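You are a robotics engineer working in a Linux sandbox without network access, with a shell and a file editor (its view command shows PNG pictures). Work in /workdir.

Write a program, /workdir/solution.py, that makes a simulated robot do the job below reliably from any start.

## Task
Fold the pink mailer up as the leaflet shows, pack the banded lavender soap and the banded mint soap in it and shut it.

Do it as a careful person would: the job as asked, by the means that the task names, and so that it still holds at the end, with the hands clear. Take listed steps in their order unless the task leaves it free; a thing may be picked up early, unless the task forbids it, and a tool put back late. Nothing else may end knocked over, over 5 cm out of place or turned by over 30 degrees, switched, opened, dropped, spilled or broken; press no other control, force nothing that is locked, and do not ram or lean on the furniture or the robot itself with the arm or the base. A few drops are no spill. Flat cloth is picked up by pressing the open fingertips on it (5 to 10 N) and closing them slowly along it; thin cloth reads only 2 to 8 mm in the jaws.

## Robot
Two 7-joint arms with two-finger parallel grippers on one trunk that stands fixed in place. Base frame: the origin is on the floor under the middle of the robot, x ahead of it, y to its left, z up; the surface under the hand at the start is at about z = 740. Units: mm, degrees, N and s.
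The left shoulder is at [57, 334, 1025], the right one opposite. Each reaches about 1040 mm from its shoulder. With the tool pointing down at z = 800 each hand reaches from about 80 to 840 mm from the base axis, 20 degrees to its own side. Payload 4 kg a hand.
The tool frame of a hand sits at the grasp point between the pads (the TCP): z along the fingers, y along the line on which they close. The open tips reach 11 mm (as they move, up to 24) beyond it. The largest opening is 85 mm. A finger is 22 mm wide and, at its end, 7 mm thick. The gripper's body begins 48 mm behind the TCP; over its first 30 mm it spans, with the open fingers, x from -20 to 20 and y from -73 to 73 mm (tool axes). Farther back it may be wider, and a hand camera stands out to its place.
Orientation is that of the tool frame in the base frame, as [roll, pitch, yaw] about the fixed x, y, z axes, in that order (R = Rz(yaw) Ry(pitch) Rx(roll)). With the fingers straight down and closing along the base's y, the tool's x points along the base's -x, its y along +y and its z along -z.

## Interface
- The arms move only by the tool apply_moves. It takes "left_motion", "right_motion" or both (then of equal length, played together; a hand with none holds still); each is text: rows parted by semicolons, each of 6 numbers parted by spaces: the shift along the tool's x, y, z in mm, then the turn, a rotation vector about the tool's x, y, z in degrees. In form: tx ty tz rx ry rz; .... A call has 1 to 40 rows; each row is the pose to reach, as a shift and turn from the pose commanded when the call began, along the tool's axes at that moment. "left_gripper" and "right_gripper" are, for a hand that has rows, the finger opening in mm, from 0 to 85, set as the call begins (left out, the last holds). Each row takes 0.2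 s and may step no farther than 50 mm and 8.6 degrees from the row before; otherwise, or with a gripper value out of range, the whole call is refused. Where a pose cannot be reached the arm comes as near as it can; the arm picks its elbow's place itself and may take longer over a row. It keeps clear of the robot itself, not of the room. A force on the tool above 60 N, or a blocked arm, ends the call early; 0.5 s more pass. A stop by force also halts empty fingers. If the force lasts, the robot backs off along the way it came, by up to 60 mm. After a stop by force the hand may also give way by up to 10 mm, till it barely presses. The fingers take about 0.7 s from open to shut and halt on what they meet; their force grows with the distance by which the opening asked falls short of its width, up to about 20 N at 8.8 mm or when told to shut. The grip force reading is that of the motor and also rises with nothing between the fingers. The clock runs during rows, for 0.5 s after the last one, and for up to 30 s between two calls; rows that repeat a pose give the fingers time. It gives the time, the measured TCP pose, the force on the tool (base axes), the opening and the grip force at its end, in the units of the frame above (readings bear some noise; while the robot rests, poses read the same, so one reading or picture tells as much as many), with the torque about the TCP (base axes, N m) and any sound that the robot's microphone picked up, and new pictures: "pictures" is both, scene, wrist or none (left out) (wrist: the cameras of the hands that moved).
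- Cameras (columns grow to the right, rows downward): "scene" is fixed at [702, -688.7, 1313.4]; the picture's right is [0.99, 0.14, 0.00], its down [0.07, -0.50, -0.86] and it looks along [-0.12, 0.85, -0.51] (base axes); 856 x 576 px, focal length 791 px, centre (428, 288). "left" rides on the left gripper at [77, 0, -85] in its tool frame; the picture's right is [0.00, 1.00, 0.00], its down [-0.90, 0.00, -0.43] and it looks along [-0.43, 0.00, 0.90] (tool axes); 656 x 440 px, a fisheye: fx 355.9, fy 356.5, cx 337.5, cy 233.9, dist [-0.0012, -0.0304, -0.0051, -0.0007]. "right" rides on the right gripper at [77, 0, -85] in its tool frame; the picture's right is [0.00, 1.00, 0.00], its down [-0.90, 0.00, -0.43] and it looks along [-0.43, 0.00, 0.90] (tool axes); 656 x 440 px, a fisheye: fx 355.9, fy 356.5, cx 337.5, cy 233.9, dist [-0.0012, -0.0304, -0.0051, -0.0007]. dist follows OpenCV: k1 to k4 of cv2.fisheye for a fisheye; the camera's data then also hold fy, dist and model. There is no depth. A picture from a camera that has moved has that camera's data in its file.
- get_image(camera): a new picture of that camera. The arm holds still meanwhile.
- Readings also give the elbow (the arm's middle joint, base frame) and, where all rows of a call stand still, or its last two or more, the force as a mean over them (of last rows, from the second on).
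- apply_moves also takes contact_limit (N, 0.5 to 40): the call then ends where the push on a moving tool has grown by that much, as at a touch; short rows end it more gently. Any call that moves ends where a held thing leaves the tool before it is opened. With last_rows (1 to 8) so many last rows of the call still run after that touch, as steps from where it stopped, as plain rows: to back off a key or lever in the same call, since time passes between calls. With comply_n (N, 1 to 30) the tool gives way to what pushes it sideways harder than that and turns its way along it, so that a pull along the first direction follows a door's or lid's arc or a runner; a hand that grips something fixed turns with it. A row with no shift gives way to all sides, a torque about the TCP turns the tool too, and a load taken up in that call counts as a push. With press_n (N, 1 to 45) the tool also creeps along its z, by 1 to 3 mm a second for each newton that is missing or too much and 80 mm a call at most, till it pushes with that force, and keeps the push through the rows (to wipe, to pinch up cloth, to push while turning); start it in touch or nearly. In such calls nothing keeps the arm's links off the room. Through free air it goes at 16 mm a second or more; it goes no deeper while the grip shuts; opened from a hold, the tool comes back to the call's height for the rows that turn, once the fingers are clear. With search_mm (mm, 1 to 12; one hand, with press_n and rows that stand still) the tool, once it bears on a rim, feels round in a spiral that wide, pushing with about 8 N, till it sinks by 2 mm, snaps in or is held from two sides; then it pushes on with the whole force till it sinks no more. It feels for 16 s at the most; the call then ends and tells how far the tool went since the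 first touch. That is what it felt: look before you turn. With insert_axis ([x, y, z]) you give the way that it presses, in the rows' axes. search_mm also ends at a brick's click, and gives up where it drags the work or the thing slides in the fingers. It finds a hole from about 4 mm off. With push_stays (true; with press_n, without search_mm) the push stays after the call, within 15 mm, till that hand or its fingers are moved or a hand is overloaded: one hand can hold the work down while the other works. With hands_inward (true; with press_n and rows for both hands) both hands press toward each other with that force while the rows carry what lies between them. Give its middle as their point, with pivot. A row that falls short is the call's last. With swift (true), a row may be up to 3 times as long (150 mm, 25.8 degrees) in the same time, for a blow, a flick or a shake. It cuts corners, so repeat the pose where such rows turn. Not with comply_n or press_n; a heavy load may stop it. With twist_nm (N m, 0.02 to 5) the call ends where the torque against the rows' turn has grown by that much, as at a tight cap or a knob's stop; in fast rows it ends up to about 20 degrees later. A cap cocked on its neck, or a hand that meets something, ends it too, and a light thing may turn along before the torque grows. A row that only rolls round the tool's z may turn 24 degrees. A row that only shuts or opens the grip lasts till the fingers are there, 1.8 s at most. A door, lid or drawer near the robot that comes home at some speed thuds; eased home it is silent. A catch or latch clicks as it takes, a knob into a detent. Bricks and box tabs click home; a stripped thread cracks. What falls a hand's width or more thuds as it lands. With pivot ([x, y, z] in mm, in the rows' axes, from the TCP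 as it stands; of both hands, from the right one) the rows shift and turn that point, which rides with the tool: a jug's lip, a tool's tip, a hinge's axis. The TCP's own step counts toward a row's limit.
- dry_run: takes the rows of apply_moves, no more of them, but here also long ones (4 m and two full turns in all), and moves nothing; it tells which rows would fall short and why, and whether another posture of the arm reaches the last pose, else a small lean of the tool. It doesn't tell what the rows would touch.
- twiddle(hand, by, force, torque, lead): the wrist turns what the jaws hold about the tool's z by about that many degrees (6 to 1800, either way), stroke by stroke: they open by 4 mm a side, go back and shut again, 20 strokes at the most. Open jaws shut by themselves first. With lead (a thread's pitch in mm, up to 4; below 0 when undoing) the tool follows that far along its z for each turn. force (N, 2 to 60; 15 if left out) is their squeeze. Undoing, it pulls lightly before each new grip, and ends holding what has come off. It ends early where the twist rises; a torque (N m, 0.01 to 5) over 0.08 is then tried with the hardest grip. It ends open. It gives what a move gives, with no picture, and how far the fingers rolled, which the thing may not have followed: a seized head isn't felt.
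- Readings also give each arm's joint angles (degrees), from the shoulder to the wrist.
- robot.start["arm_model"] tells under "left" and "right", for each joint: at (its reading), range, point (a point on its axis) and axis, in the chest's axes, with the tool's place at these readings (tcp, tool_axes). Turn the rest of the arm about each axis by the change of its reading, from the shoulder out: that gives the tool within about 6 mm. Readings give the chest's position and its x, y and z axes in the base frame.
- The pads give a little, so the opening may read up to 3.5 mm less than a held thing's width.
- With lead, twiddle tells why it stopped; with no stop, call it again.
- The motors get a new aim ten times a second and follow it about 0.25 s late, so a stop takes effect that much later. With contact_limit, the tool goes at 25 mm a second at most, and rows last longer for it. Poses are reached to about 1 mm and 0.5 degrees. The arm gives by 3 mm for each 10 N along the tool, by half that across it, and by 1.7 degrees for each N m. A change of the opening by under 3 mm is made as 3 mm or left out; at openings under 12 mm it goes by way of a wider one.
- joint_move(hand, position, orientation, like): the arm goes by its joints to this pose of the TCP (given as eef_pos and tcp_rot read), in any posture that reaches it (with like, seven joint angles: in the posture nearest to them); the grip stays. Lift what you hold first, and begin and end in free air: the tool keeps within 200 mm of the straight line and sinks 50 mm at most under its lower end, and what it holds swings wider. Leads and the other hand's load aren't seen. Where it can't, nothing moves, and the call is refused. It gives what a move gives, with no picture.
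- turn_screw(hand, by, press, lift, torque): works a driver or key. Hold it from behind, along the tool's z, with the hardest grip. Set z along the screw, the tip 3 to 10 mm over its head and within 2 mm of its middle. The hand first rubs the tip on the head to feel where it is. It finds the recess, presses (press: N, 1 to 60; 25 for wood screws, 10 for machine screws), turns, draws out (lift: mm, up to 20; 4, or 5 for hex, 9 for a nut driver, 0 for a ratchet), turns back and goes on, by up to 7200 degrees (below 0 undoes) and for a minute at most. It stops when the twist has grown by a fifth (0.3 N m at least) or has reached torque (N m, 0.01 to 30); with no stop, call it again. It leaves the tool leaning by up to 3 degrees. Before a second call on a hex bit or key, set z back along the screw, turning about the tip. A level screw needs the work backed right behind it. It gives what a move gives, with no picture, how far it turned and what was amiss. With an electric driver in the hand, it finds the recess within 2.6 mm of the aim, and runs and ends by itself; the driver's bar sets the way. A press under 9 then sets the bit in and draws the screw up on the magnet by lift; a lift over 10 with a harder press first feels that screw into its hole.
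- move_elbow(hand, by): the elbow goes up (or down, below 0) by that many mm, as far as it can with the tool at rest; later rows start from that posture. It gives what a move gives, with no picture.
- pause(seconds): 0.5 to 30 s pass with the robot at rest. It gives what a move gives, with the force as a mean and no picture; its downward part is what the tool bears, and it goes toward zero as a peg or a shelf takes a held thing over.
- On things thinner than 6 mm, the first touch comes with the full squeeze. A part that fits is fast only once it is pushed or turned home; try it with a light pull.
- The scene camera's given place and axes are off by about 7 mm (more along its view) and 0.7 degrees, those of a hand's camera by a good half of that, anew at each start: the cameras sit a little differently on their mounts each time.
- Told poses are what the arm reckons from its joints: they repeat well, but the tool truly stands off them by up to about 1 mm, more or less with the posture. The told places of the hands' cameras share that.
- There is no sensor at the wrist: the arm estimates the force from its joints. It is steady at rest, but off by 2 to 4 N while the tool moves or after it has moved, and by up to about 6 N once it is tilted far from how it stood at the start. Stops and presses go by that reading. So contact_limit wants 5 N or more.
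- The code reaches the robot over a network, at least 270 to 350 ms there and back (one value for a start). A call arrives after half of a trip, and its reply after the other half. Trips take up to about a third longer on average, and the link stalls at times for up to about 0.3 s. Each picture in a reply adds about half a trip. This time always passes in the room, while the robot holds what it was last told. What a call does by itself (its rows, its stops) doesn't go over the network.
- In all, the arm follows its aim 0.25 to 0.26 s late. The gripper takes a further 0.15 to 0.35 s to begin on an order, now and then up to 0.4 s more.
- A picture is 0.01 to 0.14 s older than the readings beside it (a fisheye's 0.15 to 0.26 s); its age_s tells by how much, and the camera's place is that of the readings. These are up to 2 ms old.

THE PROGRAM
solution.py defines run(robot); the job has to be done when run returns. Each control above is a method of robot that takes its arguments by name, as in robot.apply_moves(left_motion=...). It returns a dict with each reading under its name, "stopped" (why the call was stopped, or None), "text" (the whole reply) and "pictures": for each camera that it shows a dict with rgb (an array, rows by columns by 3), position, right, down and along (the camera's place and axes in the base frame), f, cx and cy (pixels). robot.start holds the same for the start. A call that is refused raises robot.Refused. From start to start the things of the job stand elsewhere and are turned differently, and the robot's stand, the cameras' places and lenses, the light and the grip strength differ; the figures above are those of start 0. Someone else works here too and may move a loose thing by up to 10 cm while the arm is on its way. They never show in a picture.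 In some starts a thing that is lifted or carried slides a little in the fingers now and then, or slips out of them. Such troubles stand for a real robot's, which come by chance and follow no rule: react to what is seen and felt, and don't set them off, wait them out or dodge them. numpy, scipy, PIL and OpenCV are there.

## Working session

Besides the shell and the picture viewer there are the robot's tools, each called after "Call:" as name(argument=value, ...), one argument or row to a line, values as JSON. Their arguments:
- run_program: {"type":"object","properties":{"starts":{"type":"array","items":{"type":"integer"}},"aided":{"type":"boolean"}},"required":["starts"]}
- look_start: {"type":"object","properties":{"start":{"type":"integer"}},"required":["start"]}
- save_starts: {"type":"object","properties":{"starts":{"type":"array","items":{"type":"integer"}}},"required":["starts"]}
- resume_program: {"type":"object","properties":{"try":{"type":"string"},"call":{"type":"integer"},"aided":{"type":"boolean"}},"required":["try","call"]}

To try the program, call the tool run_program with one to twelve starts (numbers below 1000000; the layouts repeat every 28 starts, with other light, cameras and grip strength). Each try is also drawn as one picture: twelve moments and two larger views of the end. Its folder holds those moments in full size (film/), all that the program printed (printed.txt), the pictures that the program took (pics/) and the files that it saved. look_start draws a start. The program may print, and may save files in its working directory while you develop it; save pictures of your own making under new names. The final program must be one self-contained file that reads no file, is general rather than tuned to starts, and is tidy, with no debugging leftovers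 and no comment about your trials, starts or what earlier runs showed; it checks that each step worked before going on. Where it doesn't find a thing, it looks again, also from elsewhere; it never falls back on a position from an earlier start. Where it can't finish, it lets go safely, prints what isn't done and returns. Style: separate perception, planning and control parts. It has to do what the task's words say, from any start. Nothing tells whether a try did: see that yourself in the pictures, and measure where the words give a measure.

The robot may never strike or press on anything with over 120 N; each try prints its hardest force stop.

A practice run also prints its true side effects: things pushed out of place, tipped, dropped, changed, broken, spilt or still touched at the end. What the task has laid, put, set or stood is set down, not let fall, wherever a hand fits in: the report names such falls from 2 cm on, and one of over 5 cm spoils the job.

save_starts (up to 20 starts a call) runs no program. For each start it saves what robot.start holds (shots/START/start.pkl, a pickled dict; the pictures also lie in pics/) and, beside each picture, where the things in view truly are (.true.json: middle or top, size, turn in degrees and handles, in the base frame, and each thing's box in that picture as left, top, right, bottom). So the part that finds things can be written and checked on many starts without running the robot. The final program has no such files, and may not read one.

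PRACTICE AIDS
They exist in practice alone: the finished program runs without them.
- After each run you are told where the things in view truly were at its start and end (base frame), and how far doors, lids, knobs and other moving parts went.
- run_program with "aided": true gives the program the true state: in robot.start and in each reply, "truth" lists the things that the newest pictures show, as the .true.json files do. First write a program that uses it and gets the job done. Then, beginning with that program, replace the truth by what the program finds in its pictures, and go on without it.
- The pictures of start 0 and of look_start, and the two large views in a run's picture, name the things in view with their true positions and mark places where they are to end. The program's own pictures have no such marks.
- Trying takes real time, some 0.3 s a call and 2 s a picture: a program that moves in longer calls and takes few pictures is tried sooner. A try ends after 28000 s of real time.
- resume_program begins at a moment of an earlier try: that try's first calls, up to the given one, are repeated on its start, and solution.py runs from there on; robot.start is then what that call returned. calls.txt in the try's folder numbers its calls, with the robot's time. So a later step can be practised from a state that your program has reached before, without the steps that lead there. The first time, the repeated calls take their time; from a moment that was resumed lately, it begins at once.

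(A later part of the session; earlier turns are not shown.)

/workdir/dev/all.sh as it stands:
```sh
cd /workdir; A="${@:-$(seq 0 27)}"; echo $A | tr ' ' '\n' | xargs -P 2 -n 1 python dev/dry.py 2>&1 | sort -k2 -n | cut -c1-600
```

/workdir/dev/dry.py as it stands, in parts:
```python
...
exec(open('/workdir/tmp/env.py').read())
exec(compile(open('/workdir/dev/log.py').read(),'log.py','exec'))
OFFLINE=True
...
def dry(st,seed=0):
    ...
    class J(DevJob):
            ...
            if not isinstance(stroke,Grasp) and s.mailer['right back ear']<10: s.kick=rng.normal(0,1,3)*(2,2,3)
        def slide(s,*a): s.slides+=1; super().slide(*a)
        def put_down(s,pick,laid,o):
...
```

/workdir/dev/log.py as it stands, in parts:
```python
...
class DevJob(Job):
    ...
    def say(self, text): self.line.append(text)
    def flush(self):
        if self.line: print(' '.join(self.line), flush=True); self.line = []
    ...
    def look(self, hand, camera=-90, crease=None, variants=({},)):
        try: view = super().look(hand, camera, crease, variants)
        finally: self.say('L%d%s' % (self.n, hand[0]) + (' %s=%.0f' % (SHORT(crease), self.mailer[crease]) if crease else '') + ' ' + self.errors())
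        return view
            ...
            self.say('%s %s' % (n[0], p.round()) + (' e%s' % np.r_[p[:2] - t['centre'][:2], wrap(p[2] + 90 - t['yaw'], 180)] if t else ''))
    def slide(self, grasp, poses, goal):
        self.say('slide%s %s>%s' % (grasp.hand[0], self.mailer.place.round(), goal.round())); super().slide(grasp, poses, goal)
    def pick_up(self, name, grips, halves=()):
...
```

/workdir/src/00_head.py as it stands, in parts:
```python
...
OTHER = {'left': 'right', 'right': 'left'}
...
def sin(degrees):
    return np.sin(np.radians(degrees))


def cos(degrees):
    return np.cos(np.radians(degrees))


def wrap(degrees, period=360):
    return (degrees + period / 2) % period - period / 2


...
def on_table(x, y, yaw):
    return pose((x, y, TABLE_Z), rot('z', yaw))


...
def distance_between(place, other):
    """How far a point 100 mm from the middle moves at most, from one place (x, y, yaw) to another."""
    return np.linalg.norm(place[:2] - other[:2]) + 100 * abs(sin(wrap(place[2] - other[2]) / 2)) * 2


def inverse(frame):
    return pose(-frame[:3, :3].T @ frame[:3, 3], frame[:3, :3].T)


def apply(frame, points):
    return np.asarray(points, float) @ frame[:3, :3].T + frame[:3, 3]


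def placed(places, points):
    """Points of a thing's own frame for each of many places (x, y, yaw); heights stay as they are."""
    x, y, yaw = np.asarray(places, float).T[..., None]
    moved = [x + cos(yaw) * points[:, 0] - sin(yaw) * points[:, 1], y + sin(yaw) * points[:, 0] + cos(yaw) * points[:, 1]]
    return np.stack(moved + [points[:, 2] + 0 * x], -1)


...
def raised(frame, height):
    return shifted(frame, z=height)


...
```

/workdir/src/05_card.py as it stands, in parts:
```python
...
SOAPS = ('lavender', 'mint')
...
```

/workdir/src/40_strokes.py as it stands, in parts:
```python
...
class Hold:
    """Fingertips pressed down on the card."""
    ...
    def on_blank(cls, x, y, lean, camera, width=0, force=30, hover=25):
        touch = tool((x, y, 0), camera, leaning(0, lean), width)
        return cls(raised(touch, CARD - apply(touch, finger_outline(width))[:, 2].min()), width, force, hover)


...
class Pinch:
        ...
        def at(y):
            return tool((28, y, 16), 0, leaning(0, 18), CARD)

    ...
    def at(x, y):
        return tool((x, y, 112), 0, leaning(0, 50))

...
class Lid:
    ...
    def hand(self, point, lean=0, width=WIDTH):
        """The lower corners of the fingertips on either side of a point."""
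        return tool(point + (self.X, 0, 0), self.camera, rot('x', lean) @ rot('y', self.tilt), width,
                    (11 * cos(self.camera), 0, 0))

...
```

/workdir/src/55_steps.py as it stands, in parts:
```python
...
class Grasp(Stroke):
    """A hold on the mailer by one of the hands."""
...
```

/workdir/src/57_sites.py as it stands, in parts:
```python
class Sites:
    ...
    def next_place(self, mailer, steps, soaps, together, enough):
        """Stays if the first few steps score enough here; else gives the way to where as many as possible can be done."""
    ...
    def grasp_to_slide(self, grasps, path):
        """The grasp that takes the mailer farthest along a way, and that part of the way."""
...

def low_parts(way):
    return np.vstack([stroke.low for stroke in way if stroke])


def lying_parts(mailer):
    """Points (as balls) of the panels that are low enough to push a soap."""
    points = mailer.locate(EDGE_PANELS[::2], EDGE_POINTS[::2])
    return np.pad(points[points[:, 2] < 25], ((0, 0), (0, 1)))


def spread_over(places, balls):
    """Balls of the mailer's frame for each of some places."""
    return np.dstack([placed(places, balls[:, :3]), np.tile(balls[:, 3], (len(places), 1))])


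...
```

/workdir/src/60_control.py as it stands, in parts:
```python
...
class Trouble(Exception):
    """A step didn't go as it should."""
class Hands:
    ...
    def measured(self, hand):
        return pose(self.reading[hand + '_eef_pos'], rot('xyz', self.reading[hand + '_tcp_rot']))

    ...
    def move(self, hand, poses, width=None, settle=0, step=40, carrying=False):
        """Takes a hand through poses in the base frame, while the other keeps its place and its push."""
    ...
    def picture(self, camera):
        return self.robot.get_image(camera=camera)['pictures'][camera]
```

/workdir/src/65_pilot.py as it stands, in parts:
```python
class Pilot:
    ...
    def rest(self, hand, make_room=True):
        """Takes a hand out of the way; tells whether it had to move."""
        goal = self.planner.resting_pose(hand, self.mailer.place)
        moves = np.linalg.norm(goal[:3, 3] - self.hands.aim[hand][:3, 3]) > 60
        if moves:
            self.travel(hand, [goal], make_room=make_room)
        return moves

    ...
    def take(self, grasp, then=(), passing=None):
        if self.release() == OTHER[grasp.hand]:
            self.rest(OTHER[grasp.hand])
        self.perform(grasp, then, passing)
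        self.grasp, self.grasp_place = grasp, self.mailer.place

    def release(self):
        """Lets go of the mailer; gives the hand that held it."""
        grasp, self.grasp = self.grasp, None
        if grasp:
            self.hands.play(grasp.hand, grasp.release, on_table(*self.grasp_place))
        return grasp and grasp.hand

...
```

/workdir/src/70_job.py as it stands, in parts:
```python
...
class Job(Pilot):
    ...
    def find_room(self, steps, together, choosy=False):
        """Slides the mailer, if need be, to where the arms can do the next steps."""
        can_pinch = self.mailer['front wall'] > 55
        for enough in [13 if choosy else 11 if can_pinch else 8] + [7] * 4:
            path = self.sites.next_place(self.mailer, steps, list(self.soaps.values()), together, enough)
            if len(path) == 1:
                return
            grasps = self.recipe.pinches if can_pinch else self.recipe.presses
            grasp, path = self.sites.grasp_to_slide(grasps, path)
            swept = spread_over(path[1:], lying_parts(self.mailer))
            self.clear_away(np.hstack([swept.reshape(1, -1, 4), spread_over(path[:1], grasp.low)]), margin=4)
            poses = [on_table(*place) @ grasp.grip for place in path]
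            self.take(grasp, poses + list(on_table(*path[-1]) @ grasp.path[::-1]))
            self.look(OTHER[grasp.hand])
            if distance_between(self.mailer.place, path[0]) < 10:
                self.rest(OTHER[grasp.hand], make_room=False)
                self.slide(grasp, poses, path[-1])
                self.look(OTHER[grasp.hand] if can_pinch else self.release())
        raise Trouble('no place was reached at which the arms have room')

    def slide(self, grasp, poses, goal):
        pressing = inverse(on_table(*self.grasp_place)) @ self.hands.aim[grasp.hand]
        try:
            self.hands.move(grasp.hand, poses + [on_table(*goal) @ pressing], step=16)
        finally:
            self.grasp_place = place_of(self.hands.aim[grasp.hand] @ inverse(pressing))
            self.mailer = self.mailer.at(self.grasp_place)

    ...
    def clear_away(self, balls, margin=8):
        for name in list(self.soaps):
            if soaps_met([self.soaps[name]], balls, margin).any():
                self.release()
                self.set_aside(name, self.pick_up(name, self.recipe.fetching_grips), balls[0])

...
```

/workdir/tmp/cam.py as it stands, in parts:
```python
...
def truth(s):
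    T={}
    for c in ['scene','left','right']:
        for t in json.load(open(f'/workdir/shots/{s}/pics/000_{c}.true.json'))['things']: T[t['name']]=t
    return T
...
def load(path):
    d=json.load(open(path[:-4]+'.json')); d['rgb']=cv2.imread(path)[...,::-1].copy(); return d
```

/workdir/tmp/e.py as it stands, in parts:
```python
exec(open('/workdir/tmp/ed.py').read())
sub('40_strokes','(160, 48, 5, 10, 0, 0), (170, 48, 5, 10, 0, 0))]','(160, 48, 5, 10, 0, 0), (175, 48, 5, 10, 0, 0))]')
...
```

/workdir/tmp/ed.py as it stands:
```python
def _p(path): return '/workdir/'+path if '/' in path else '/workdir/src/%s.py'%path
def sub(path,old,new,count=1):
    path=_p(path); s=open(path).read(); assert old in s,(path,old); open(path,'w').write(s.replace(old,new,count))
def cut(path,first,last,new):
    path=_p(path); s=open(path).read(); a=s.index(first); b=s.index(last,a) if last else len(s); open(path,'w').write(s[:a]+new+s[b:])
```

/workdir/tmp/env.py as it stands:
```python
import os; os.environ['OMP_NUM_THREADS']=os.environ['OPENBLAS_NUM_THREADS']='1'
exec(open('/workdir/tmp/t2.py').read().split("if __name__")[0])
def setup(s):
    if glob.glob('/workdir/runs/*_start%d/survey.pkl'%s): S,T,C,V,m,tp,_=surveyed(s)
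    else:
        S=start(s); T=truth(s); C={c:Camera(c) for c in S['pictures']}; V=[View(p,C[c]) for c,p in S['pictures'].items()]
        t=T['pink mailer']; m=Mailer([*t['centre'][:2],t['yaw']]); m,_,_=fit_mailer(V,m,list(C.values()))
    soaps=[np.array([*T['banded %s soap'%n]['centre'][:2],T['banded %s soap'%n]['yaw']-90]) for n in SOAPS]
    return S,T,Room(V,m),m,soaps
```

```bash
cd /workdir && cat > tmp/x12.py <<'EOF'
def experiment(J):
    H=J.hands; J.release(); J.rest('left'); J.look('right')
    def tp():
        b=np.array(J.truth['pink mailer']['centre'][:2]); return np.r_[b,J.truth['pink mailer']['yaw']]
    for force,x,w,lean in ((13,120,85,0),(36,120,85,0),(36,120,85,25)):
        g=Grasp('right',Hold.on_blank(x,0,lean,0,w,force=force),'left')
        J.mailer=J.mailer.at(tp()); J.take(g); H.picture('scene'); out=[]
        for d in ((60,0,0),(0,50,0),(-60,-50,-20),(0,0,20)):
            p0=tp(); a=H.aim['right']; F0=on_table(*p0)
            goal=p0+d; path=[on_table(*(p0+np.array(d)*s))@inverse(F0)@a for s in np.linspace(0,1,5)[1:]]
            H.move('right',path,step=16); H.picture('scene'); out.append('%s>%s F%s'%(d,(tp()-p0).round(),H.force('right').round()))
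        J.flush(); print(force,*out,flush=True)
        H.move('right',[raised(H.measured('right'),30)]); J.grasp=None
EOF
./mk runs/059_start299/state_131.pkl tmp/x12.py
```

```text
(no output)
```

Call:
resume_program(
  try="065_start299",
  call=131,
  aided=true,
)

```text
start 299: the program ran to its end; ended at 388 s after 28 calls; force stops 1, the hardest at 60 N; side effects: mailer left side is still touched; picture: runs/066_start299/film.png
truly, at the start (base frame, mm): pink mailer middle [455.0, -587.0, 741.0], turned -44.0 degrees; banded lavender soap middle [605.0, -272.0, 749.0], turned 54.0 degrees; pink mailer inside top [457.0, -584.0, 743.0], turned -44.0 degrees; banded mint soap middle [695.0, -720.0, 749.0], turned 105.0 degrees; pink mailer back wall middle [515.0, -524.0, 741.0], turned to -0.0 degrees (shut 90.0, open 0.0); pink mailer left back ear middle [436.0, -450.0, 741.0], turned to 0.0 degrees (shut 90.0, open 0.0); pink mailer left outer wall middle [368.0, -502.0, 741.0], turned to -0.0 degrees (shut 90.0, open 0.0); pink mailer left wall top middle [342.0, -477.0, 741.0], turned to 0.0 degrees (shut 90.0, open 0.0); pink mailer front wall middle [395.0, -648.0, 741.0], turned to 0.0 degrees (shut 90.0, open 0.0); pink mailer left front ear middle [317.0, -572.0, 741.0], turned to -0.0 degrees (shut 90.0, open 0.0); pink mailer left lid wing middle [501.0, -393.0, 741.0], turned to 0.0 degrees (shut 90.0, open 0.0); pink mailer lid middle [574.0, -463.0, 741.0], turned to -0.0 degrees (shut 90.0, open 0.0); pink mailer left inner wall middle [317.0, -453.0, 741.0], turned to 0.0 degrees (shut 90.0, open 0.0); pink mailer right back ear middle [592.0, -601.0, 741.0], turned to 0.0 degrees (shut 90.0, open 0.0);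 pink mailer right outer wall middle [542.0, -671.0, 741.0], turned to -0.0 degrees (shut 90.0, open 0.0); pink mailer right front ear middle [474.0, -723.0, 741.0], turned to -0.0 degrees (shut 90.0, open 0.0)
truly, at the end (base frame, mm): pink mailer middle [395.0, -363.0, 742.0], turned -91.0 degrees; banded lavender soap middle [341.0, -801.0, 749.0], turned -60.0 degrees; pink mailer inside top [399.0, -363.0, 743.0], turned -91.0 degrees; banded mint soap middle [695.0, -720.0, 749.0], turned 105.0 degrees; pink mailer left outer wall middle [397.0, -242.0, 741.0], turned to -0.0 degrees (shut 90.0, open 0.0); pink mailer left wall top middle [398.0, -206.0, 742.0], turned to 1.3 degrees (shut 90.0, open 0.0); pink mailer left inner wall middle [398.0, -171.0, 742.0], turned to 0.1 degrees (shut 90.0, open 0.0); pink mailer left front ear middle [327.0, -253.0, 768.0], turned to -5.9 degrees (shut 90.0, open 0.0); pink mailer left back ear middle [482.0, -256.0, 742.0], turned to 1.1 degrees (shut 90.0, open 0.0); pink mailer front wall middle [327.0, -362.0, 771.0], turned to 64.2 degrees (shut 90.0, open 0.0); pink mailer back wall middle [482.0, -364.0, 742.0], turned to 0.0 degrees (shut 90.0, open 0.0); pink mailer left lid wing middle [568.0, -265.0, 742.0], turned to 1.1 degrees (shut 90.0, open 0.0); pink mailer lid middle [567.0, -366.0, 742.0], turned to -0.0 degrees (shut 90.0, open 0.0); pink mailer right front ear middle [324.0, -471.0, 769.0], turned to -5.0 degrees (shut 90.0, open 0.0); pink mailer right outer wall middle [393.0, -484.0, 742.0], turned to -0.0 degrees (shut 90.0, open 0.0); pink mailer right back ear middle [479.0, -473.0, 742.0], turned to 0.3 degrees (shut 90.0, open 0.0)
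truly, parts that move: pink mailer back wall turns from 90 (shut) to 0 (open) degrees: -0 at the start, -0.1 to -0 on the way, 0 at the end; pink mailer left back ear turns from 90 (shut) to 0 (open) degrees: 0 at the start, 0 to 2.3 on the way, 1.1 at the end; pink mailer left outer wall turns from 90 (shut) to 0 (open) degrees: -0 at the start, -0.3 to 4.8 on the way, -0 at the end; pink mailer left wall top turns from 90 (shut) to 0 (open) degrees: 0 at the start, -0.1 to 1.3 on the way, 1.3 at the end; pink mailer front wall turns from 90 (shut) to 0 (open) degrees: 0 at the start, 0 to 80.6 on the way, 64.2 at the end; pink mailer left front ear turns from 90 (shut) to 0 (open) degrees: -0 at the start, -7.5 to -0 on the way, -5.9 at the end; pink mailer left lid wing turns from 90 (shut) to 0 (open) degrees: 0 at the start, 0 to 1.4 on the way, 1.1 at the end; pink mailer lid turns from 90 (shut) to 0 (open) degrees: -0 at the start, -0 to -0 on the way, -0 at the end
L136r e(0.5 0.8 0.1) G136r H[-6  2 37]>[-2  1 15]/5x3
13 (60, 0, 0)>[33. -1. -3.] F[-7.  0. 18.] (0, 50, 0)>[ 2. 41. -2.] F[ 0. -5.  9.] (-60, -50, -20)>[-27. -43.  -7.] F[1. 4. 6.] (0, 0, 20)>[-3.  0. 11.] F[ 6. -2. 10.]
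STOP[153] stopped in row 1 (right hand): the held thing left the tool; the comma G154r H[-2 -3 37]>[-2 -3 37]/14x0 STOP[159] stopped in row 3 (right hand): the force on the tool passed its limit 
Traceback (most recent call last):
  File "solution.py", line 2186, in run
    try: experiment(job) if 'experiment' in globals() else job.run()
         ~~~~~~~~~~^^^^^
  File "solution.py", line 2223, in experiment
    H.move('right',path,step=16); H.picture('scene'); out.append('%s>%s F%s'%(d,(tp()-p0).round(),H.force('right').round()))
    ~~~~~~^^^^^^^^^^^^^^^^^^^^^^
  File "solution.py", line 1654, in move
    raise Trouble(stopped)
<run_path>.Trouble: stopped in row 3 (right hand): the force on the tool passed its limit at 60 N (the readings are from after the stop); the commanded pose is now the measured one

FW64 BW0 L-0 TF0 LOW-0 LWT1 LIW0 LFE-6 LBE1 LW1 ROW-0 RWT0 RIW-0 RFE-5 RBE0 RW0
calls 159 sim 388 real 61 {'apply_moves': [19, 39], 'joint_move': [1, 10]}
```

```bash
cd /workdir && cat > tmp/e1.py <<'EOF'
exec(open('/workdir/tmp/ed.py').read())
cut('70_job','''        for enough in [13 if choosy''','''    def slide(self''','''        for enough in [13 if choosy else 11 if can_pinch else 8] + [7] * (4 if can_pinch else 14):
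            path = self.sites.next_place(self.mailer, steps, list(self.soaps.values()), together, enough)
            if len(path) == 1:
                return
            if can_pinch:
                grasp, path = self.sites.grasp_to_slide(self.recipe.pinches, path)
            else:
                grasp, path = self.sites.grasp_to_slide(self.recipe.presses, first_stage(path))
            swept = spread_over(path[1:], lying_parts(self.mailer))
            self.clear_away(np.hstack([swept.reshape(1, -1, 4), spread_over(path[:1], grasp.low)]), margin=4)
            self.take(grasp, [on_table(*place) @ grasp.grip for place in path] + list(on_table(*path[-1]) @ grasp.path[::-1]))
            self.look(OTHER[grasp.hand])
            if distance_between(self.mailer.place, path[0]) < 10:
                self.rest(OTHER[grasp.hand], make_room=False)
                self.slide(grasp, path if can_pinch else with_wobble(path, grasp.grip[:3, 3]))
                self.look(OTHER[grasp.hand] if can_pinch else self.release())
        raise Trouble('no place was reached at which the arms have room')

''')
sub('70_job','''    def slide(self, grasp, poses, goal):''','''    def slide(self, grasp, path):''')
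sub('70_job','''poses + [on_table(*goal) @ pressing], step=16)''','''[on_table(*place) @ pressing for place in path[1:]], step=16)''')
sub('57_sites','''def low_parts(way):''','''def first_stage(path):
    """As much of a way as the flat blank follows pressed fingertips, which creep on it, before it needs a new look."""
    change = path - path[0]
    near = (np.linalg.norm(change[:, :2], axis=1) < 190) & (abs(change[:, 2]) < 62)
    return path[:max(2, np.argmin(np.r_[near, False]))]


def with_wobble(path, point):
    """Adds small circles where a way mostly turns about the pressed point: only a sliding blank turns along."""
    travel = np.linalg.norm(np.diff(placed(path, point[None])[:, 0], axis=0), axis=1)
    result = [path[0]]
    for first, last, length in zip(path, path[1:], travel):
        radius = 5 * (length < 1.5 * abs(last[2] - first[2]))
        for share in np.linspace(0, 1, 6)[1:] if radius else [1]:
            result.append(first + (last - first) * share + radius * np.array([cos(360 * share) - 1, sin(360 * share), 0]))
    return np.array(result)


def low_parts(way):''')
sub('dev/log.py','''    def slide(self, grasp, poses, goal):
        self.say('slide%s %s>%s' % (grasp.hand[0], self.mailer.place.round(), goal.round())); super().slide(grasp, poses, goal)''','''    def slide(self, grasp, path):
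        self.say('slide%s%s %s>%s' % ('P' * (grasp in self.recipe.presses), grasp.hand[0], self.mailer.place.round(), path[-1].round())); super().slide(grasp, path)''')
sub('dev/dry.py','''        def slide(s,*a): s.slides+=1; super().slide(*a)''','''        def slide(s,grasp,path):
            s.slides+=1; p0=s.mailer.place; super().slide(grasp,path)
            if grasp in s.recipe.presses:
                g=grasp.grip[None,:3,3]; a,b=placed([p0,path[-1]],g)[:,0,:2]; yaw=p0[2]+0.5*(path[-1][2]-p0[2])
                s.kick=np.r_[placed([[*(a+0.68*(b-a)),yaw]],-g)[0,0,:2],yaw]-s.mailer.place; s.kick[2]=wrap(s.kick[2])''')
EOF
python tmp/e1.py && cat dev/all.sh && sed -n '/class SoapGrip/,$p' src/40_strokes.py | tail -8 && cat src/20_see.py
```

```text
cd /workdir; A="${@:-$(seq 0 27)}"; echo $A | tr ' ' '\n' | xargs -P 2 -n 1 python dev/dry.py 2>&1 | sort -k2 -n | cut -c1-600

    def soap_place(self, frame):
        return place_of(frame) - (0, 0, 90 * (self.size != SOAP[1]))

    def in_box(self, half, box):
        """Where the hand lays the soap; it leans toward the middle, or its knuckles would meet the side wall."""
        laid = pose((-12, self.tilt / 5, CARD), rot('y', 18)) @ pose((-self.size / 2, 0, 0)) @ self.grip
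        return box @ (laid if half == 'left' else mirrored(laid))
# ====================================================================================== perception


class Camera:
    """What has been learnt about a camera: the table's colour in it, and how it sits off its told place."""

    def __init__(self, name):
        self.cast = None
        self.error = np.zeros(6)
        self.doubt = np.repeat((8.0, 0.8) if name == 'scene' else (4.0, 0.4), 3)


class View:
    """A picture, with its colours told apart by how they differ from the table's."""

    def __init__(self, picture, camera):
        self.camera = camera
        self.told = pose(picture['position'], np.array([picture[axis] for axis in ('right', 'down', 'along')]).T)
        self.focal = np.array([picture['f'], picture.get('fy', picture['f'])])
        self.centre = np.array([picture['cx'], picture['cy']]) - 0.5
        self.lens = np.r_[1, picture['dist']] if picture.get('model') == 'fisheye' else None
        rgb = cv2.GaussianBlur(picture['rgb'].astype(np.float32), (0, 0), 0.8)
        chroma = np.log((rgb[..., ::2] + 4) / (rgb[..., 1:2] + 4))
        self.grey, lit = rgb.mean(-1), rgb.max(-1) > 22
        if camera.cast is None:
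            camera.cast = self.table_colour(chroma[rgb[..., 1] > 45])
        red, blue = np.moveaxis(chroma - camera.cast.astype(np.float32), -1, 0)
        self.pinkness = np.minimum.reduce([red, 0.73 * (red + blue), 0.3 + red - blue + red.clip(0) / 3]) * lit - 0.26
        self.table = (abs(red + 0.05) < 0.13) & (abs(blue + 0.03) < 0.13) & lit
        self.backdrop = self.table | (blue < -0.08) & lit
        self.vote = (self.pinkness > 0).astype(np.float32) - self.table
        self.soaps = {'lavender': (blue > 0.45) & (blue > red + 0.05) & lit, 'mint': (red < -0.25) & (blue < 0) & lit}

    @staticmethod
    def table_colour(chroma):
        """The least red of the colours that fill much of the picture."""
        bins = np.arange(-0.8, 0.8, 0.02)
        shares = ndimage.uniform_filter(np.histogram2d(*chroma.T, bins=bins)[0], 5) * 25 / len(chroma)
        peaks = np.argwhere((shares == ndimage.maximum_filter(shares, 5)) & (shares >= min(0.05, shares.max())))
        return np.median(chroma[np.linalg.norm(chroma - bins[peaks[0]] - 0.01, axis=1) < 0.07], axis=0)

    @property
    def frame(self):
        return self.told @ pose(self.camera.error[:3], from_rotvec(self.camera.error[3:]))

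    def project(self, points):
        local = apply(inverse(self.frame), points)
        aside = np.hypot(local[..., 0], local[..., 1]) + 1e-9
        angle = np.minimum(np.arctan2(aside, local[..., 2]), 1.4)
        radius = np.tan(angle) if self.lens is None else angle * np.polyval(self.lens[::-1], angle ** 2)
        return self.centre + self.focal * local[..., :2] * (radius / aside)[..., None]

    def on_plane(self, pixels, height):
        """Where the rays through some pixels meet a level plane."""
        offset = (pixels - self.centre) / self.focal
        radius = np.linalg.norm(offset, axis=-1, keepdims=True) + 1e-9
        angle = np.arctan(radius) if self.lens is None else radius
        for _ in range(0 if self.lens is None else 4):
            angle = radius / np.polyval(self.lens[::-1], angle ** 2)
        frame = self.frame
        rays = np.concatenate([offset / radius * np.sin(angle), np.cos(angle)], -1) @ frame[:3, :3].T
        return frame[:3, 3] + rays * (height - frame[2, 3]) / np.minimum(rays[..., 2:], -0.02)

    @staticmethod
    def sample(image, pixels, smooth=False):
        rows_columns = np.moveaxis(pixels[..., ::-1], -1, 0)
        return ndimage.map_coordinates(image, rows_columns, order=int(smooth), cval=0)

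    def inside(self, pixels, border=4):
        return ((pixels > border) & (pixels < np.array(self.table.shape[::-1]) - 1 - border)).all(-1)

    def faces(self, mailer):
        """For each point of the outlines, the face of the card that is turned toward the camera."""
        frames = mailer.frame @ mailer.panel_frames()
        return np.sign(((self.frame[:3, 3] - frames[:, :3, 3]) * frames[:, :3, 2]).sum(1))[EDGE_PANELS]

    def outline(self, mailer, faces, shifts=0):
        return self.project(apply(mailer.frame, mailer.locate(EDGE_PANELS, EDGE_POINTS + shifts, faces)))

    def silhouette(self, mailer):
        pixels = np.round(self.outline(mailer, self.faces(mailer)) * 8).astype(np.int32)
        mask = np.zeros(self.table.shape, np.uint8)
        for index in range(len(Mailer.NAMES)):
            cv2.fillPoly(mask, [pixels[EDGE_PANELS == index]], 1, shift=3)
        return mask

    def agreement(self, mailer):
        return self.vote[self.silhouette(mailer) > 0].sum()


class EdgeMatch:
    """Pairs the points on the mailer's silhouette with the nearest places where pink gives way to the background."""

    def __init__(self, view, mailer, reach):
        self.view, self.faces = view, view.faces(mailer)
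        pixels = view.outline(mailer, self.faces)
        along = view.outline(mailer, self.faces, EDGE_NORMALS[:, ::-1] * (1, -1)) - pixels
        normals = along[:, ::-1] * (1, -1) / (np.linalg.norm(along, axis=1, keepdims=True) + 1e-9)
        normals *= np.sign(((view.outline(mailer, self.faces, EDGE_NORMALS) - pixels) * normals).sum(1))[:, None]
        mask = view.silhouette(mailer)
        bare = view.inside(pixels) & (view.sample(mask, pixels + 2.5 * normals) + view.sample(mask, pixels + 7 * normals) == 0)
        steps = np.arange(-reach, reach + 1.0)
        lines = pixels[:, None] + normals[:, None] * steps[:, None]
        profile = view.sample(view.pinkness, lines, smooth=True)
        crossing = (profile[:, :-1] > 0) & (profile[:, 1:] <= 0)
        crossing &= view.sample(view.backdrop, lines[:, :-1] + 5 * normals[:, None])
        offsets = steps[:-1] + profile[:, :-1] / np.maximum(profile[:, :-1] - profile[:, 1:], 1e-6)
        offsets = np.where(crossing, offsets, np.inf)
        offsets = offsets[np.arange(len(pixels)), abs(offsets).argmin(1)]
        self.used = bare & np.isfinite(offsets)
        self.normals = normals[self.used]
        self.targets = pixels[self.used] + self.normals * offsets[self.used, None]
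        belied = (view.sample(view.table, pixels - 4 * normals) | (view.sample(view.pinkness, pixels + 4 * normals) > 0))
        self.hits, self.misses = (bare & (abs(offsets) < 2)).sum(), (bare & belied).sum()

    def residuals(self, mailer):
        return ((self.view.outline(mailer, self.faces)[self.used] - self.targets) * self.normals).sum(1)


def fit_mailer(views, expected, calibrate=()):
    """Fits place and angles to the edges in some views, and with them the errors of the cameras to calibrate.

    Gives the mailer, the number of edge points that bear it out and the number that belie it.
    """
    count = len(Mailer.NAMES)
    prior = np.concatenate([expected.place, expected.angles] + [np.zeros(6) for _ in calibrate])
    doubt = np.concatenate([(50, 50, 20), expected.spread()] + [camera.doubt for camera in calibrate])
    values = np.concatenate([prior[:3 + count]] + [camera.error for camera in calibrate])

    def unpack(values):
        for camera, error in zip(calibrate, values[3 + count:].reshape(-1, 6)):
            camera.error = error
        return Mailer(values[:3], values[3:3 + count])

    def residuals(values):
        mailer = unpack(values)
        return np.concatenate([match.residuals(mailer) for match in matches])

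    for reach in (20, 16, 12, 8, 5, 4, 3, 3):
        matches = [EdgeMatch(view, unpack(values), reach) for view in views]
        now = residuals(values)
        weights = 0.5 / (1 + (now / (reach / 3)) ** 2)
        jacobian = np.array([(residuals(values + 0.05 * unit) - now) / 0.05 for unit in np.eye(len(values))])
        values = values - np.linalg.solve(jacobian * weights @ jacobian.T + np.diag(doubt ** -2),
                                          jacobian @ (weights * now) + (values - prior) / doubt ** 2)
    matches = [EdgeMatch(view, unpack(values), 3) for view in views]
    return unpack(values), sum(match.hits for match in matches), sum(match.misses for match in matches)


def search_place(views, mailer, span, turn):
    """The place near the mailer's present one at which its panels best cover what is pink."""
    points = mailer.locate(EDGE_PANELS[::5], (EDGE_POINTS - 5 * EDGE_NORMALS)[::5])
    best = mailer.place
    for span, step, turn, yaw_step in ((span, 20, turn, 10), (20, 5, 10, 2.5)):
        shifts = np.arange(-span, span + 1, step)
        places = best + np.stack(np.meshgrid(shifts, shifts, np.arange(-turn, turn + 0.1, yaw_step)), -1).reshape(-1, 3)
        moved = placed(places, points) + (0, 0, TABLE_Z)
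        votes = sum(view.sample(view.vote, view.project(moved)).sum(1) for view in views)
        best = places[votes.argmax()]
    return mailer.at(best)


def search_angle(views, mailer, crease, angles, variants=({},)):
    """The angle of one crease, and the variant of some others, at which the silhouette best covers what is pink.

    In doubt the mailer stays as it is.
    """
    changes = [{name: angle for name, angle in variant.items() if abs(angle - mailer[name]) > 15} for variant in variants]
    choices = [mailer.bent({**change, crease: angle}) for change in changes for angle in angles]
    votes = [sum(view.agreement(choice) for view in views) - 4 * abs(choice[crease] - mailer[crease]) for choice in choices]
    stays = max(votes) < sum(view.agreement(mailer) for view in views) + 40
    return mailer if stays else choices[np.argmax(votes)]


def find_mailer(views, expected, crease=None, variants=({},)):
    """The mailer as the views show it, or None. It may have been moved, and one crease may have any angle."""
    def guesses():
        for span, turn in ((0, 0), (140, 40), (200, 180)):
            guess = search_place(views, expected, span, turn) if span else expected
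            yield guess
            if guess['back wall'] > 15:
                yield search_angle(views, guess, 'back wall', guess['back wall'] + np.arange(-20, 21, 4))

    for guess in guesses():
        mailer, hits, misses = fit_mailer(views, guess)
        other = search_angle(views, mailer, crease, range(0, 125, 6), variants) if crease else mailer
        if other is not mailer:
            guess = guess.bent({name: other[name] for name in (crease, *variants[0])})
            mailer, hits, misses = fit_mailer(views, guess.at(mailer.place))
        if hits > 50 and misses < hits / 6:
            return Mailer(mailer.place, np.where(abs(guess.angles) > 10, mailer.angles, guess.angles))
    return None


def find_blank(views, calibrate):
    """Searches for the flat blank around the largest pink patches on the table."""
    cells = np.stack(np.meshgrid(np.arange(100, 1200, 8.0), np.arange(-1100, 1100, 8.0), [TABLE_Z + CARD]), -1)[:, :, 0]
    pink = sum(view.sample(view.vote, view.project(cells)) for view in views) > 0
    labels, _ = ndimage.label(ndimage.binary_opening(pink, iterations=2))
    sizes = np.bincount(labels.ravel())[1:]
    for label in np.argsort(-sizes)[:min(3, (sizes > 300).sum())] + 1:
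        x, y, _ = cells[labels == label].mean(0)
        blank = search_place(views, Mailer((x, y, 0)), 160, 180)
        blank, hits, misses = fit_mailer(views, blank, calibrate)
        if hits > 150 and misses < hits / 6:
            return blank
    return None


def find_soap(view, name, bottom=TABLE_Z):
    """The frames (y along the bar) at which a bar of soap fits the patches of its colour, the best fitting first."""
    mask = cv2.morphologyEx(view.soaps[name].astype(np.uint8), cv2.MORPH_OPEN, np.ones((2, 2)), anchor=(0, 0))
    pixels = np.argwhere(mask & view.soaps[name])[:, ::-1].astype(float)
    points = view.on_plane(pixels, bottom + SOAP[2] * 0.7)[:, :2]
    corners = np.array([(x, y, z) for x in (-0.5, 0.5) for y in (-0.5, 0.5) for z in (0, 1)]) * (SOAP[1], SOAP[0], SOAP[2])
    directions = np.c_[cos(np.arange(0, 360, 15)), sin(np.arange(0, 360, 15))].T
    found = []
    while len(points) > 60 and len(found) < 4:
        seeds = points[::len(points) // 30]
        middle = seeds[(np.linalg.norm(points - seeds[:, None], axis=-1) < 45).sum(1).argmax()]
        for radius in (90, 75, 62):
            own = np.linalg.norm(points - middle, axis=1) < radius
            middle = (points[own].min(0) + points[own].max(0)) / 2
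        extent = (pixels[own] @ directions).max(0)
        scale = np.linalg.norm(view.frame[:3, 3] - (*middle, bottom)) / view.focal[0]

        def gaps(values):
            seen = view.project(placed(values[None, :3], corners)[0] + (0, 0, bottom))
            return np.r_[((seen @ directions).max(0) - extent) * scale - values[3], values[3] - 1]

        axis = np.linalg.eigh(np.cov(points[own].T) + np.eye(2))[1][:, 1] if own.sum() > 2 else (1, 0)
        fit = least_squares(gaps, (*middle, bearing(axis) - 90, 1), loss='soft_l1', f_scale=1.5)
        cut_off = not view.inside(pixels[own], 2).all()
        found.append(SoapSighting(fit.x[:3], np.sqrt(np.mean(fit.fun ** 2)) + 5 * cut_off, scale))
        pixels, points = pixels[~own], points[~own]
    return sorted((sighting for sighting in found if sighting.misfit < 3.2), key=lambda sighting: sighting.misfit)


def locate_soap(views, name, room, near=None):
    """The place on the table that most views give for a soap, or None."""
    sightings = [sighting for view in views for sighting in find_soap(view, name)
                 if room.lookup(room.to_edge, sighting.place) > 0
                 and (near is None or np.linalg.norm(sighting.place[:2] - near[:2]) < 200)]

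    def doubt(one):
        return one.misfit * one.grain / sum(np.linalg.norm(one.place[:2] - other.place[:2]) < 25 for other in sightings) ** 2

    return min(sightings, key=doubt).place if sightings else None


def soap_in_box(view, name, mailer):
    """Where in the mailer's frame a soap shows inside the box, or None."""
    pixels = np.argwhere(view.soaps[name])[:, ::-1]
    points = apply(inverse(mailer.frame), view.on_plane(pixels, TABLE_Z + CARD + SOAP[2]))[:, :2]
    points = points[(abs(points) < (HALF_WIDTH - 4, HALF_DEPTH + 2)).all(1)]
    area = len(points) * (np.linalg.norm(view.frame[:3, 3] - mailer.frame[:3, 3]) / view.focal[0]) ** 2
    return np.median(points, axis=0) if area > 350 else None


@dataclass
class SoapSighting:
    place: np.ndarray
    misfit: float  # mm
    grain: float   # mm for each pixel


class Room:
    """The table and what stands on it. A spot is known to be free where a camera sees the table through it."""

    CELL = 10.0
    CORNER = np.array([0.0, -1300.0, TABLE_Z])
    SHAPE = (130, 260, 46)
    TALLEST = 290

    def __init__(self, views=(), mailer=None):
        cells = np.moveaxis(np.indices(self.SHAPE), 0, -1) * self.CELL + self.CORNER
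        self.table = self.heights = np.zeros(self.SHAPE[:2])
        if views:
            self.carve(cells[:, :, :int(self.TALLEST / self.CELL)], views, mailer)
        else:
            self.heights = self.TALLEST * (cells[:, :, 0, 0] > 300)
        self.space = ndimage.distance_transform_edt(cells[..., 2] >= TABLE_Z + self.heights[..., None]) * self.CELL
        self.to_things = self.signed_distance(self.heights > 0)
        self.to_edge = self.signed_distance(self.table == 0)

    def carve(self, cells, views, mailer):
        free, ground = np.zeros(cells.shape[:3], bool), np.zeros(cells.shape[:2], bool)
        for view in views:
            mask = self.flat_ground(view, mailer)
            seen = view.sample(mask, view.project(cells))
            free |= seen
            # The table's side has the colour of its top, so a spot must pass a little lower down as well.
            ground |= seen[:, :, 0] & view.sample(mask, view.project(cells[:, :, 0] - (0, 0, 25)))
        labels, _ = ndimage.label(ndimage.binary_opening(ground, iterations=2))
        ground = np.argwhere(labels == np.bincount(labels[labels > 0]).argmax())[:, ::-1].astype(np.int32)
        self.table = cv2.fillConvexPoly(np.zeros(self.SHAPE[:2], np.uint8), cv2.convexHull(ground), 1)
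        corners = cv2.boxPoints(cv2.minAreaRect(ground))
        top = cv2.fillConvexPoly(np.zeros_like(self.table), np.round(corners).astype(np.int32), 1)
        heights = np.where(free.any(2), free.argmax(2) * self.CELL, self.TALLEST)
        self.heights = ndimage.grey_opening(heights * ndimage.binary_erosion(top, iterations=3), size=2)
        spots = cells[:, :, 0, :2]
        self.trim_leaflet(spots, views, mailer.place[:2])
        # A table may well stand against a wall with the long side that is turned away from the robot.
        corners = corners[:, ::-1] * self.CELL + self.CORNER[:2]
        across = min((corners[1] - corners[0], corners[2] - corners[1]), key=np.linalg.norm)
        across = across / np.linalg.norm(across) * np.sign(across @ corners.mean(0))
        self.heights[spots @ across > (corners @ across).max()] = 1000

    def trim_leaflet(self, spots, views, near):
        """Cuts the nearest tall block back to the leaning board on which the views agree, if there is one."""
        distances = np.where(self.heights >= self.TALLEST, np.linalg.norm(spots - near, axis=-1), np.inf)
        if distances.min() > 700:
            return
        labels, _ = ndimage.label(self.heights > 0)
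        block = labels == labels.flat[distances.argmin()]
        corners = cv2.approxPolyDP(cv2.convexHull(spots[block].astype(np.float32)), 14, True)[:, 0]
        sides = [side for side in zip(corners, np.roll(corners, 1, axis=0)) if np.linalg.norm(side[1] - side[0]) > 250]
        if not sides:
            return
        first, last = min(sides, key=lambda side: np.linalg.norm(np.mean(side, axis=0) - near))
        back = (last - first)[::-1] * (1, -1) / np.linalg.norm(last - first)
        back *= np.sign(back @ (first - near))
        foot = np.pad(np.linspace(first, last, 70)[8:-8], ((0, 0), (0, 1))) + (0, 0, TABLE_Z)

        def agreement(lean):
            face = foot + np.arange(20, 220, 5)[:, None, None] * np.r_[back * sin(lean), cos(lean)]
            prints = []
            for view in views:
                pixels = view.project(face)
                if view.inside(pixels).mean() > 0.8:
                    grey = np.log(view.sample(view.grey, pixels) + 10)
                    detail = np.clip(ndimage.gaussian_filter(grey, 1.5) - ndimage.gaussian_filter(grey, 5), -0.15, 0.15)
                    prints.append(detail.ravel())
            return np.sort(np.triu(np.corrcoef(prints), 1).ravel())[-2:].mean() if len(prints) > 1 else 0

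        score, lean = max((agreement(lean), lean) for lean in range(4, 50, 2))
        if score > 0.4:
            face = ((spots - first) @ back + 15) * cos(lean) / sin(lean)
            self.heights[block] = np.clip(face, 20, self.heights)[block]

    @staticmethod
    def flat_ground(view, mailer):
        """The pixels that show the table, the flat blank or a soap."""
        mask = view.table | (view.silhouette(mailer) > 0) & (view.pinkness > 0)
        mask = mask.astype(np.uint8)
        for name in SOAPS:
            for sighting in find_soap(view, name):
                rim = [(31 * x, 45 * y, z) for x in (-1, 1) for y in (-1, 1) for z in (0, SOAP[2])]
                pixels = view.project(apply(on_table(*sighting.place), rim)).astype(np.int32)
                cv2.fillConvexPoly(mask, cv2.convexHull(pixels), 1)
        blank = cv2.dilate(view.silhouette(mailer), np.ones((9, 9)))
        mask = cv2.morphologyEx(mask, cv2.MORPH_CLOSE, np.ones((3, 3))) | blank & cv2.dilate(mask, np.ones((9, 9)))
        _, labels, stats, _ = cv2.connectedComponentsWithStats(cv2.erode(mask, np.ones((3, 3))), connectivity=4)
        return (labels > 0) & (stats[labels, cv2.CC_STAT_AREA] > 2500)

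    def signed_distance(self, mask):
        cells = np.where(mask, 0.5 - ndimage.distance_transform_edt(mask), ndimage.distance_transform_edt(~mask) - 0.5)
        return cells * self.CELL

    def lookup(self, grid, points):
        index = np.round((points[..., :grid.ndim] - self.CORNER[:grid.ndim]) / self.CELL).astype(int)
        return grid[tuple(np.moveaxis(np.clip(index, 0, np.array(grid.shape) - 1), -1, 0))]

    def clearance(self, balls, radii):
        above = np.maximum(0, balls[..., 2] - TABLE_Z - self.CELL * self.SHAPE[2])
        return (self.lookup(self.space, balls) + above - radii).min(-1)
```

```bash
cd /workdir && ls runs | tail -25 && cat dev/tr.py && grep -n "soap" runs/056_start282/printed.txt | cut -c1-300; cat > tmp/s1.py <<'EOF'
exec(open('/workdir/tmp/env.py').read())
import pickle,glob
for run in ['042_start22','045_start237','056_start282']:
    try: log=pickle.load(open('/workdir/runs/%s/log.pkl'%run,'rb'))[0]
    except Exception as e: print(run,e); continue
    last=None
    for i,(c,p,t) in enumerate(log):
        T={x['name']:x for x in t or []}
        if 'pink mailer' not in T: continue
        m=T['pink mailer']; F=inverse(on_table(*m['centre'][:2],m['yaw'])); out=[]
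        for n in SOAPS:
            s=T.get('banded %s soap'%n)
            if s:
                q=apply(F,s['centre'])
                if abs(q[0])<90 and abs(q[1])<60: out.append('%s %s %.0f'%(n[0],q.round(),wrap(s['yaw']-m['yaw']-90,180)))
        if out and out!=last: print(run,i,out,[round(T[k]['now']) for k in T if 'wing' in k])
        last=out
EOF
python tmp/s1.py
```

```text
045_start245
046_start245
047_start245
048_start245
049_start245
050_start245
051_start245
052_start245
053_start245
054_start245
055_start245
056_start282
056_start289
056_start299
056_start304
057_start304
058_start304
059_start299
060_start299
061_start299
062_start299
063_start299
064_start299
065_start299
066_start299
"""true place and angles at each hand picture of a run: tr.py RUN [from]"""
import sys,pickle,glob,numpy as np
pics,_=pickle.load(open(glob.glob('/workdir/runs/%s*/log.pkl'%sys.argv[1])[0],'rb')); T={}; last=None
files=sorted(f.split('/')[-1] for f in glob.glob('/workdir/runs/%s*/pics/*.png'%sys.argv[1]))[3:]
for (c,p,t),f in zip(pics,files):
    for x in t or []: T[x['name']]=x
    if c=='scene' and 'pink mailer' in T:
        m=T['pink mailer']; s='%4.0f %4.0f %4.0f %5.1f '%(*m['centre'],m['yaw'])+' '.join('%s%.0f'%(''.join(w[0] for w in n.split()[2:]).upper(),x['now']) for n,x in sorted(T.items()) if abs(x.get('now',0))>3)
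        if s!=last and int(f[:3])>=int((sys.argv+[0])[2]): print(f[:3],s)
        last=s
7:Trouble in folding the right back ear: the soap slipped out
17:[297 842s] packing the lavender soap: STOP[298] stopped in row 2 (left hand): the held thing left the tool; the comman rtl-3(j1) pick l l t20 s50 sc10 w50 pick l l t8 s50 sc14 w50 STOP[325] stopped in row 18 (left hand): the force on the tool changed by as muc L332l e(1.4 0.7 0.3) LWT92/81 LIW88/
18:[332 928s] packing the mint soap: pick m r t8 s50 sc14 w50 L350r e(0.7 -0.1 0.2) LWT92/81 LIW88/98 RWT92/82 RIW88/97
042_start22 52 ['l [33. -1. 12.] 0'] [1, 0]
042_start22 55 ['l [37. -2. 12.] 0', 'm [-36.   5.  12.] 0'] [0, 1]
042_start22 57 ['l [38. -1. 12.] 0', 'm [-35.   5.  12.] 0'] [0, 1]
042_start22 59 ['l [37. -2. 12.] -1', 'm [-35.   6.  12.] 0'] [-2, -1]
042_start22 61 ['l [37. -3. 12.] -1', 'm [-35.   6.  12.] 0'] [-1, -2]
042_start22 63 ['l [37. -2. 12.] 0', 'm [-35.   5.  12.] 1'] [-1, 102]
042_start22 65 ['l [37. -2. 12.] -1', 'm [-35.   6.  12.] 0'] [102, -1]
042_start22 67 ['l [38. -2. 12.] -1', 'm [-35.   6.  12.] 0'] [102, 102]
042_start22 71 ['l [38. -2. 12.] -1', 'm [-36.   5.  12.] 0'] [101, 102]
045_start237 58 ['l [35.  2. 12.] -1'] [1, 0]
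045_start237 62 ['l [37.  2. 12.] 0', 'm [-35.  -0.  12.] -1'] [0, 1]
045_start237 66 ['l [37.  3. 12.] 0', 'm [-35.  -0.  12.] 0'] [-2, -1]
045_start237 70 ['l [37.  2. 12.] 0', 'm [-35.  -0.  12.] 0'] [-1, 102]
045_start237 72 ['l [37.  3. 12.] 0', 'm [-35.  -0.  12.] 0'] [102, -1]
045_start237 74 ['l [37.  3. 12.] 0', 'm [-35.   0.  12.] -1'] [102, 102]
045_start237 78 ['l [38.  1. 12.] 0', 'm [-36.  -1.  12.] -1'] [101, 101]
056_start282 64 ['l [35. -1. 12.] 2'] [0, 0]
056_start282 67 ['l [42. -1. 12.] 0', 'm [-32.   4.  12.] 0'] [0, 0]
056_start282 69 ['l [42. -1. 13.] 0', 'm [-32.   4.  13.] 0'] [0, 0]
056_start282 71 ['l [42. -2. 12.] 0', 'm [-32.   3.  12.] 0'] [-1, -1]
056_start282 73 ['l [42. -2. 12.] 1', 'm [-32.   2.  12.] 1'] [-1, 102]
056_start282 75 ['l [42. -2. 12.] 0', 'm [-32.   3.  12.] 0'] [102, -1]
056_start282 77 ['l [42. -2. 12.] 0', 'm [-31.   4.  12.] 0'] [102, 102]
056_start282 81 ['l [39. -1. 12.] 0', 'm [-33.   3.  12.] 0'] [132, 101]
```

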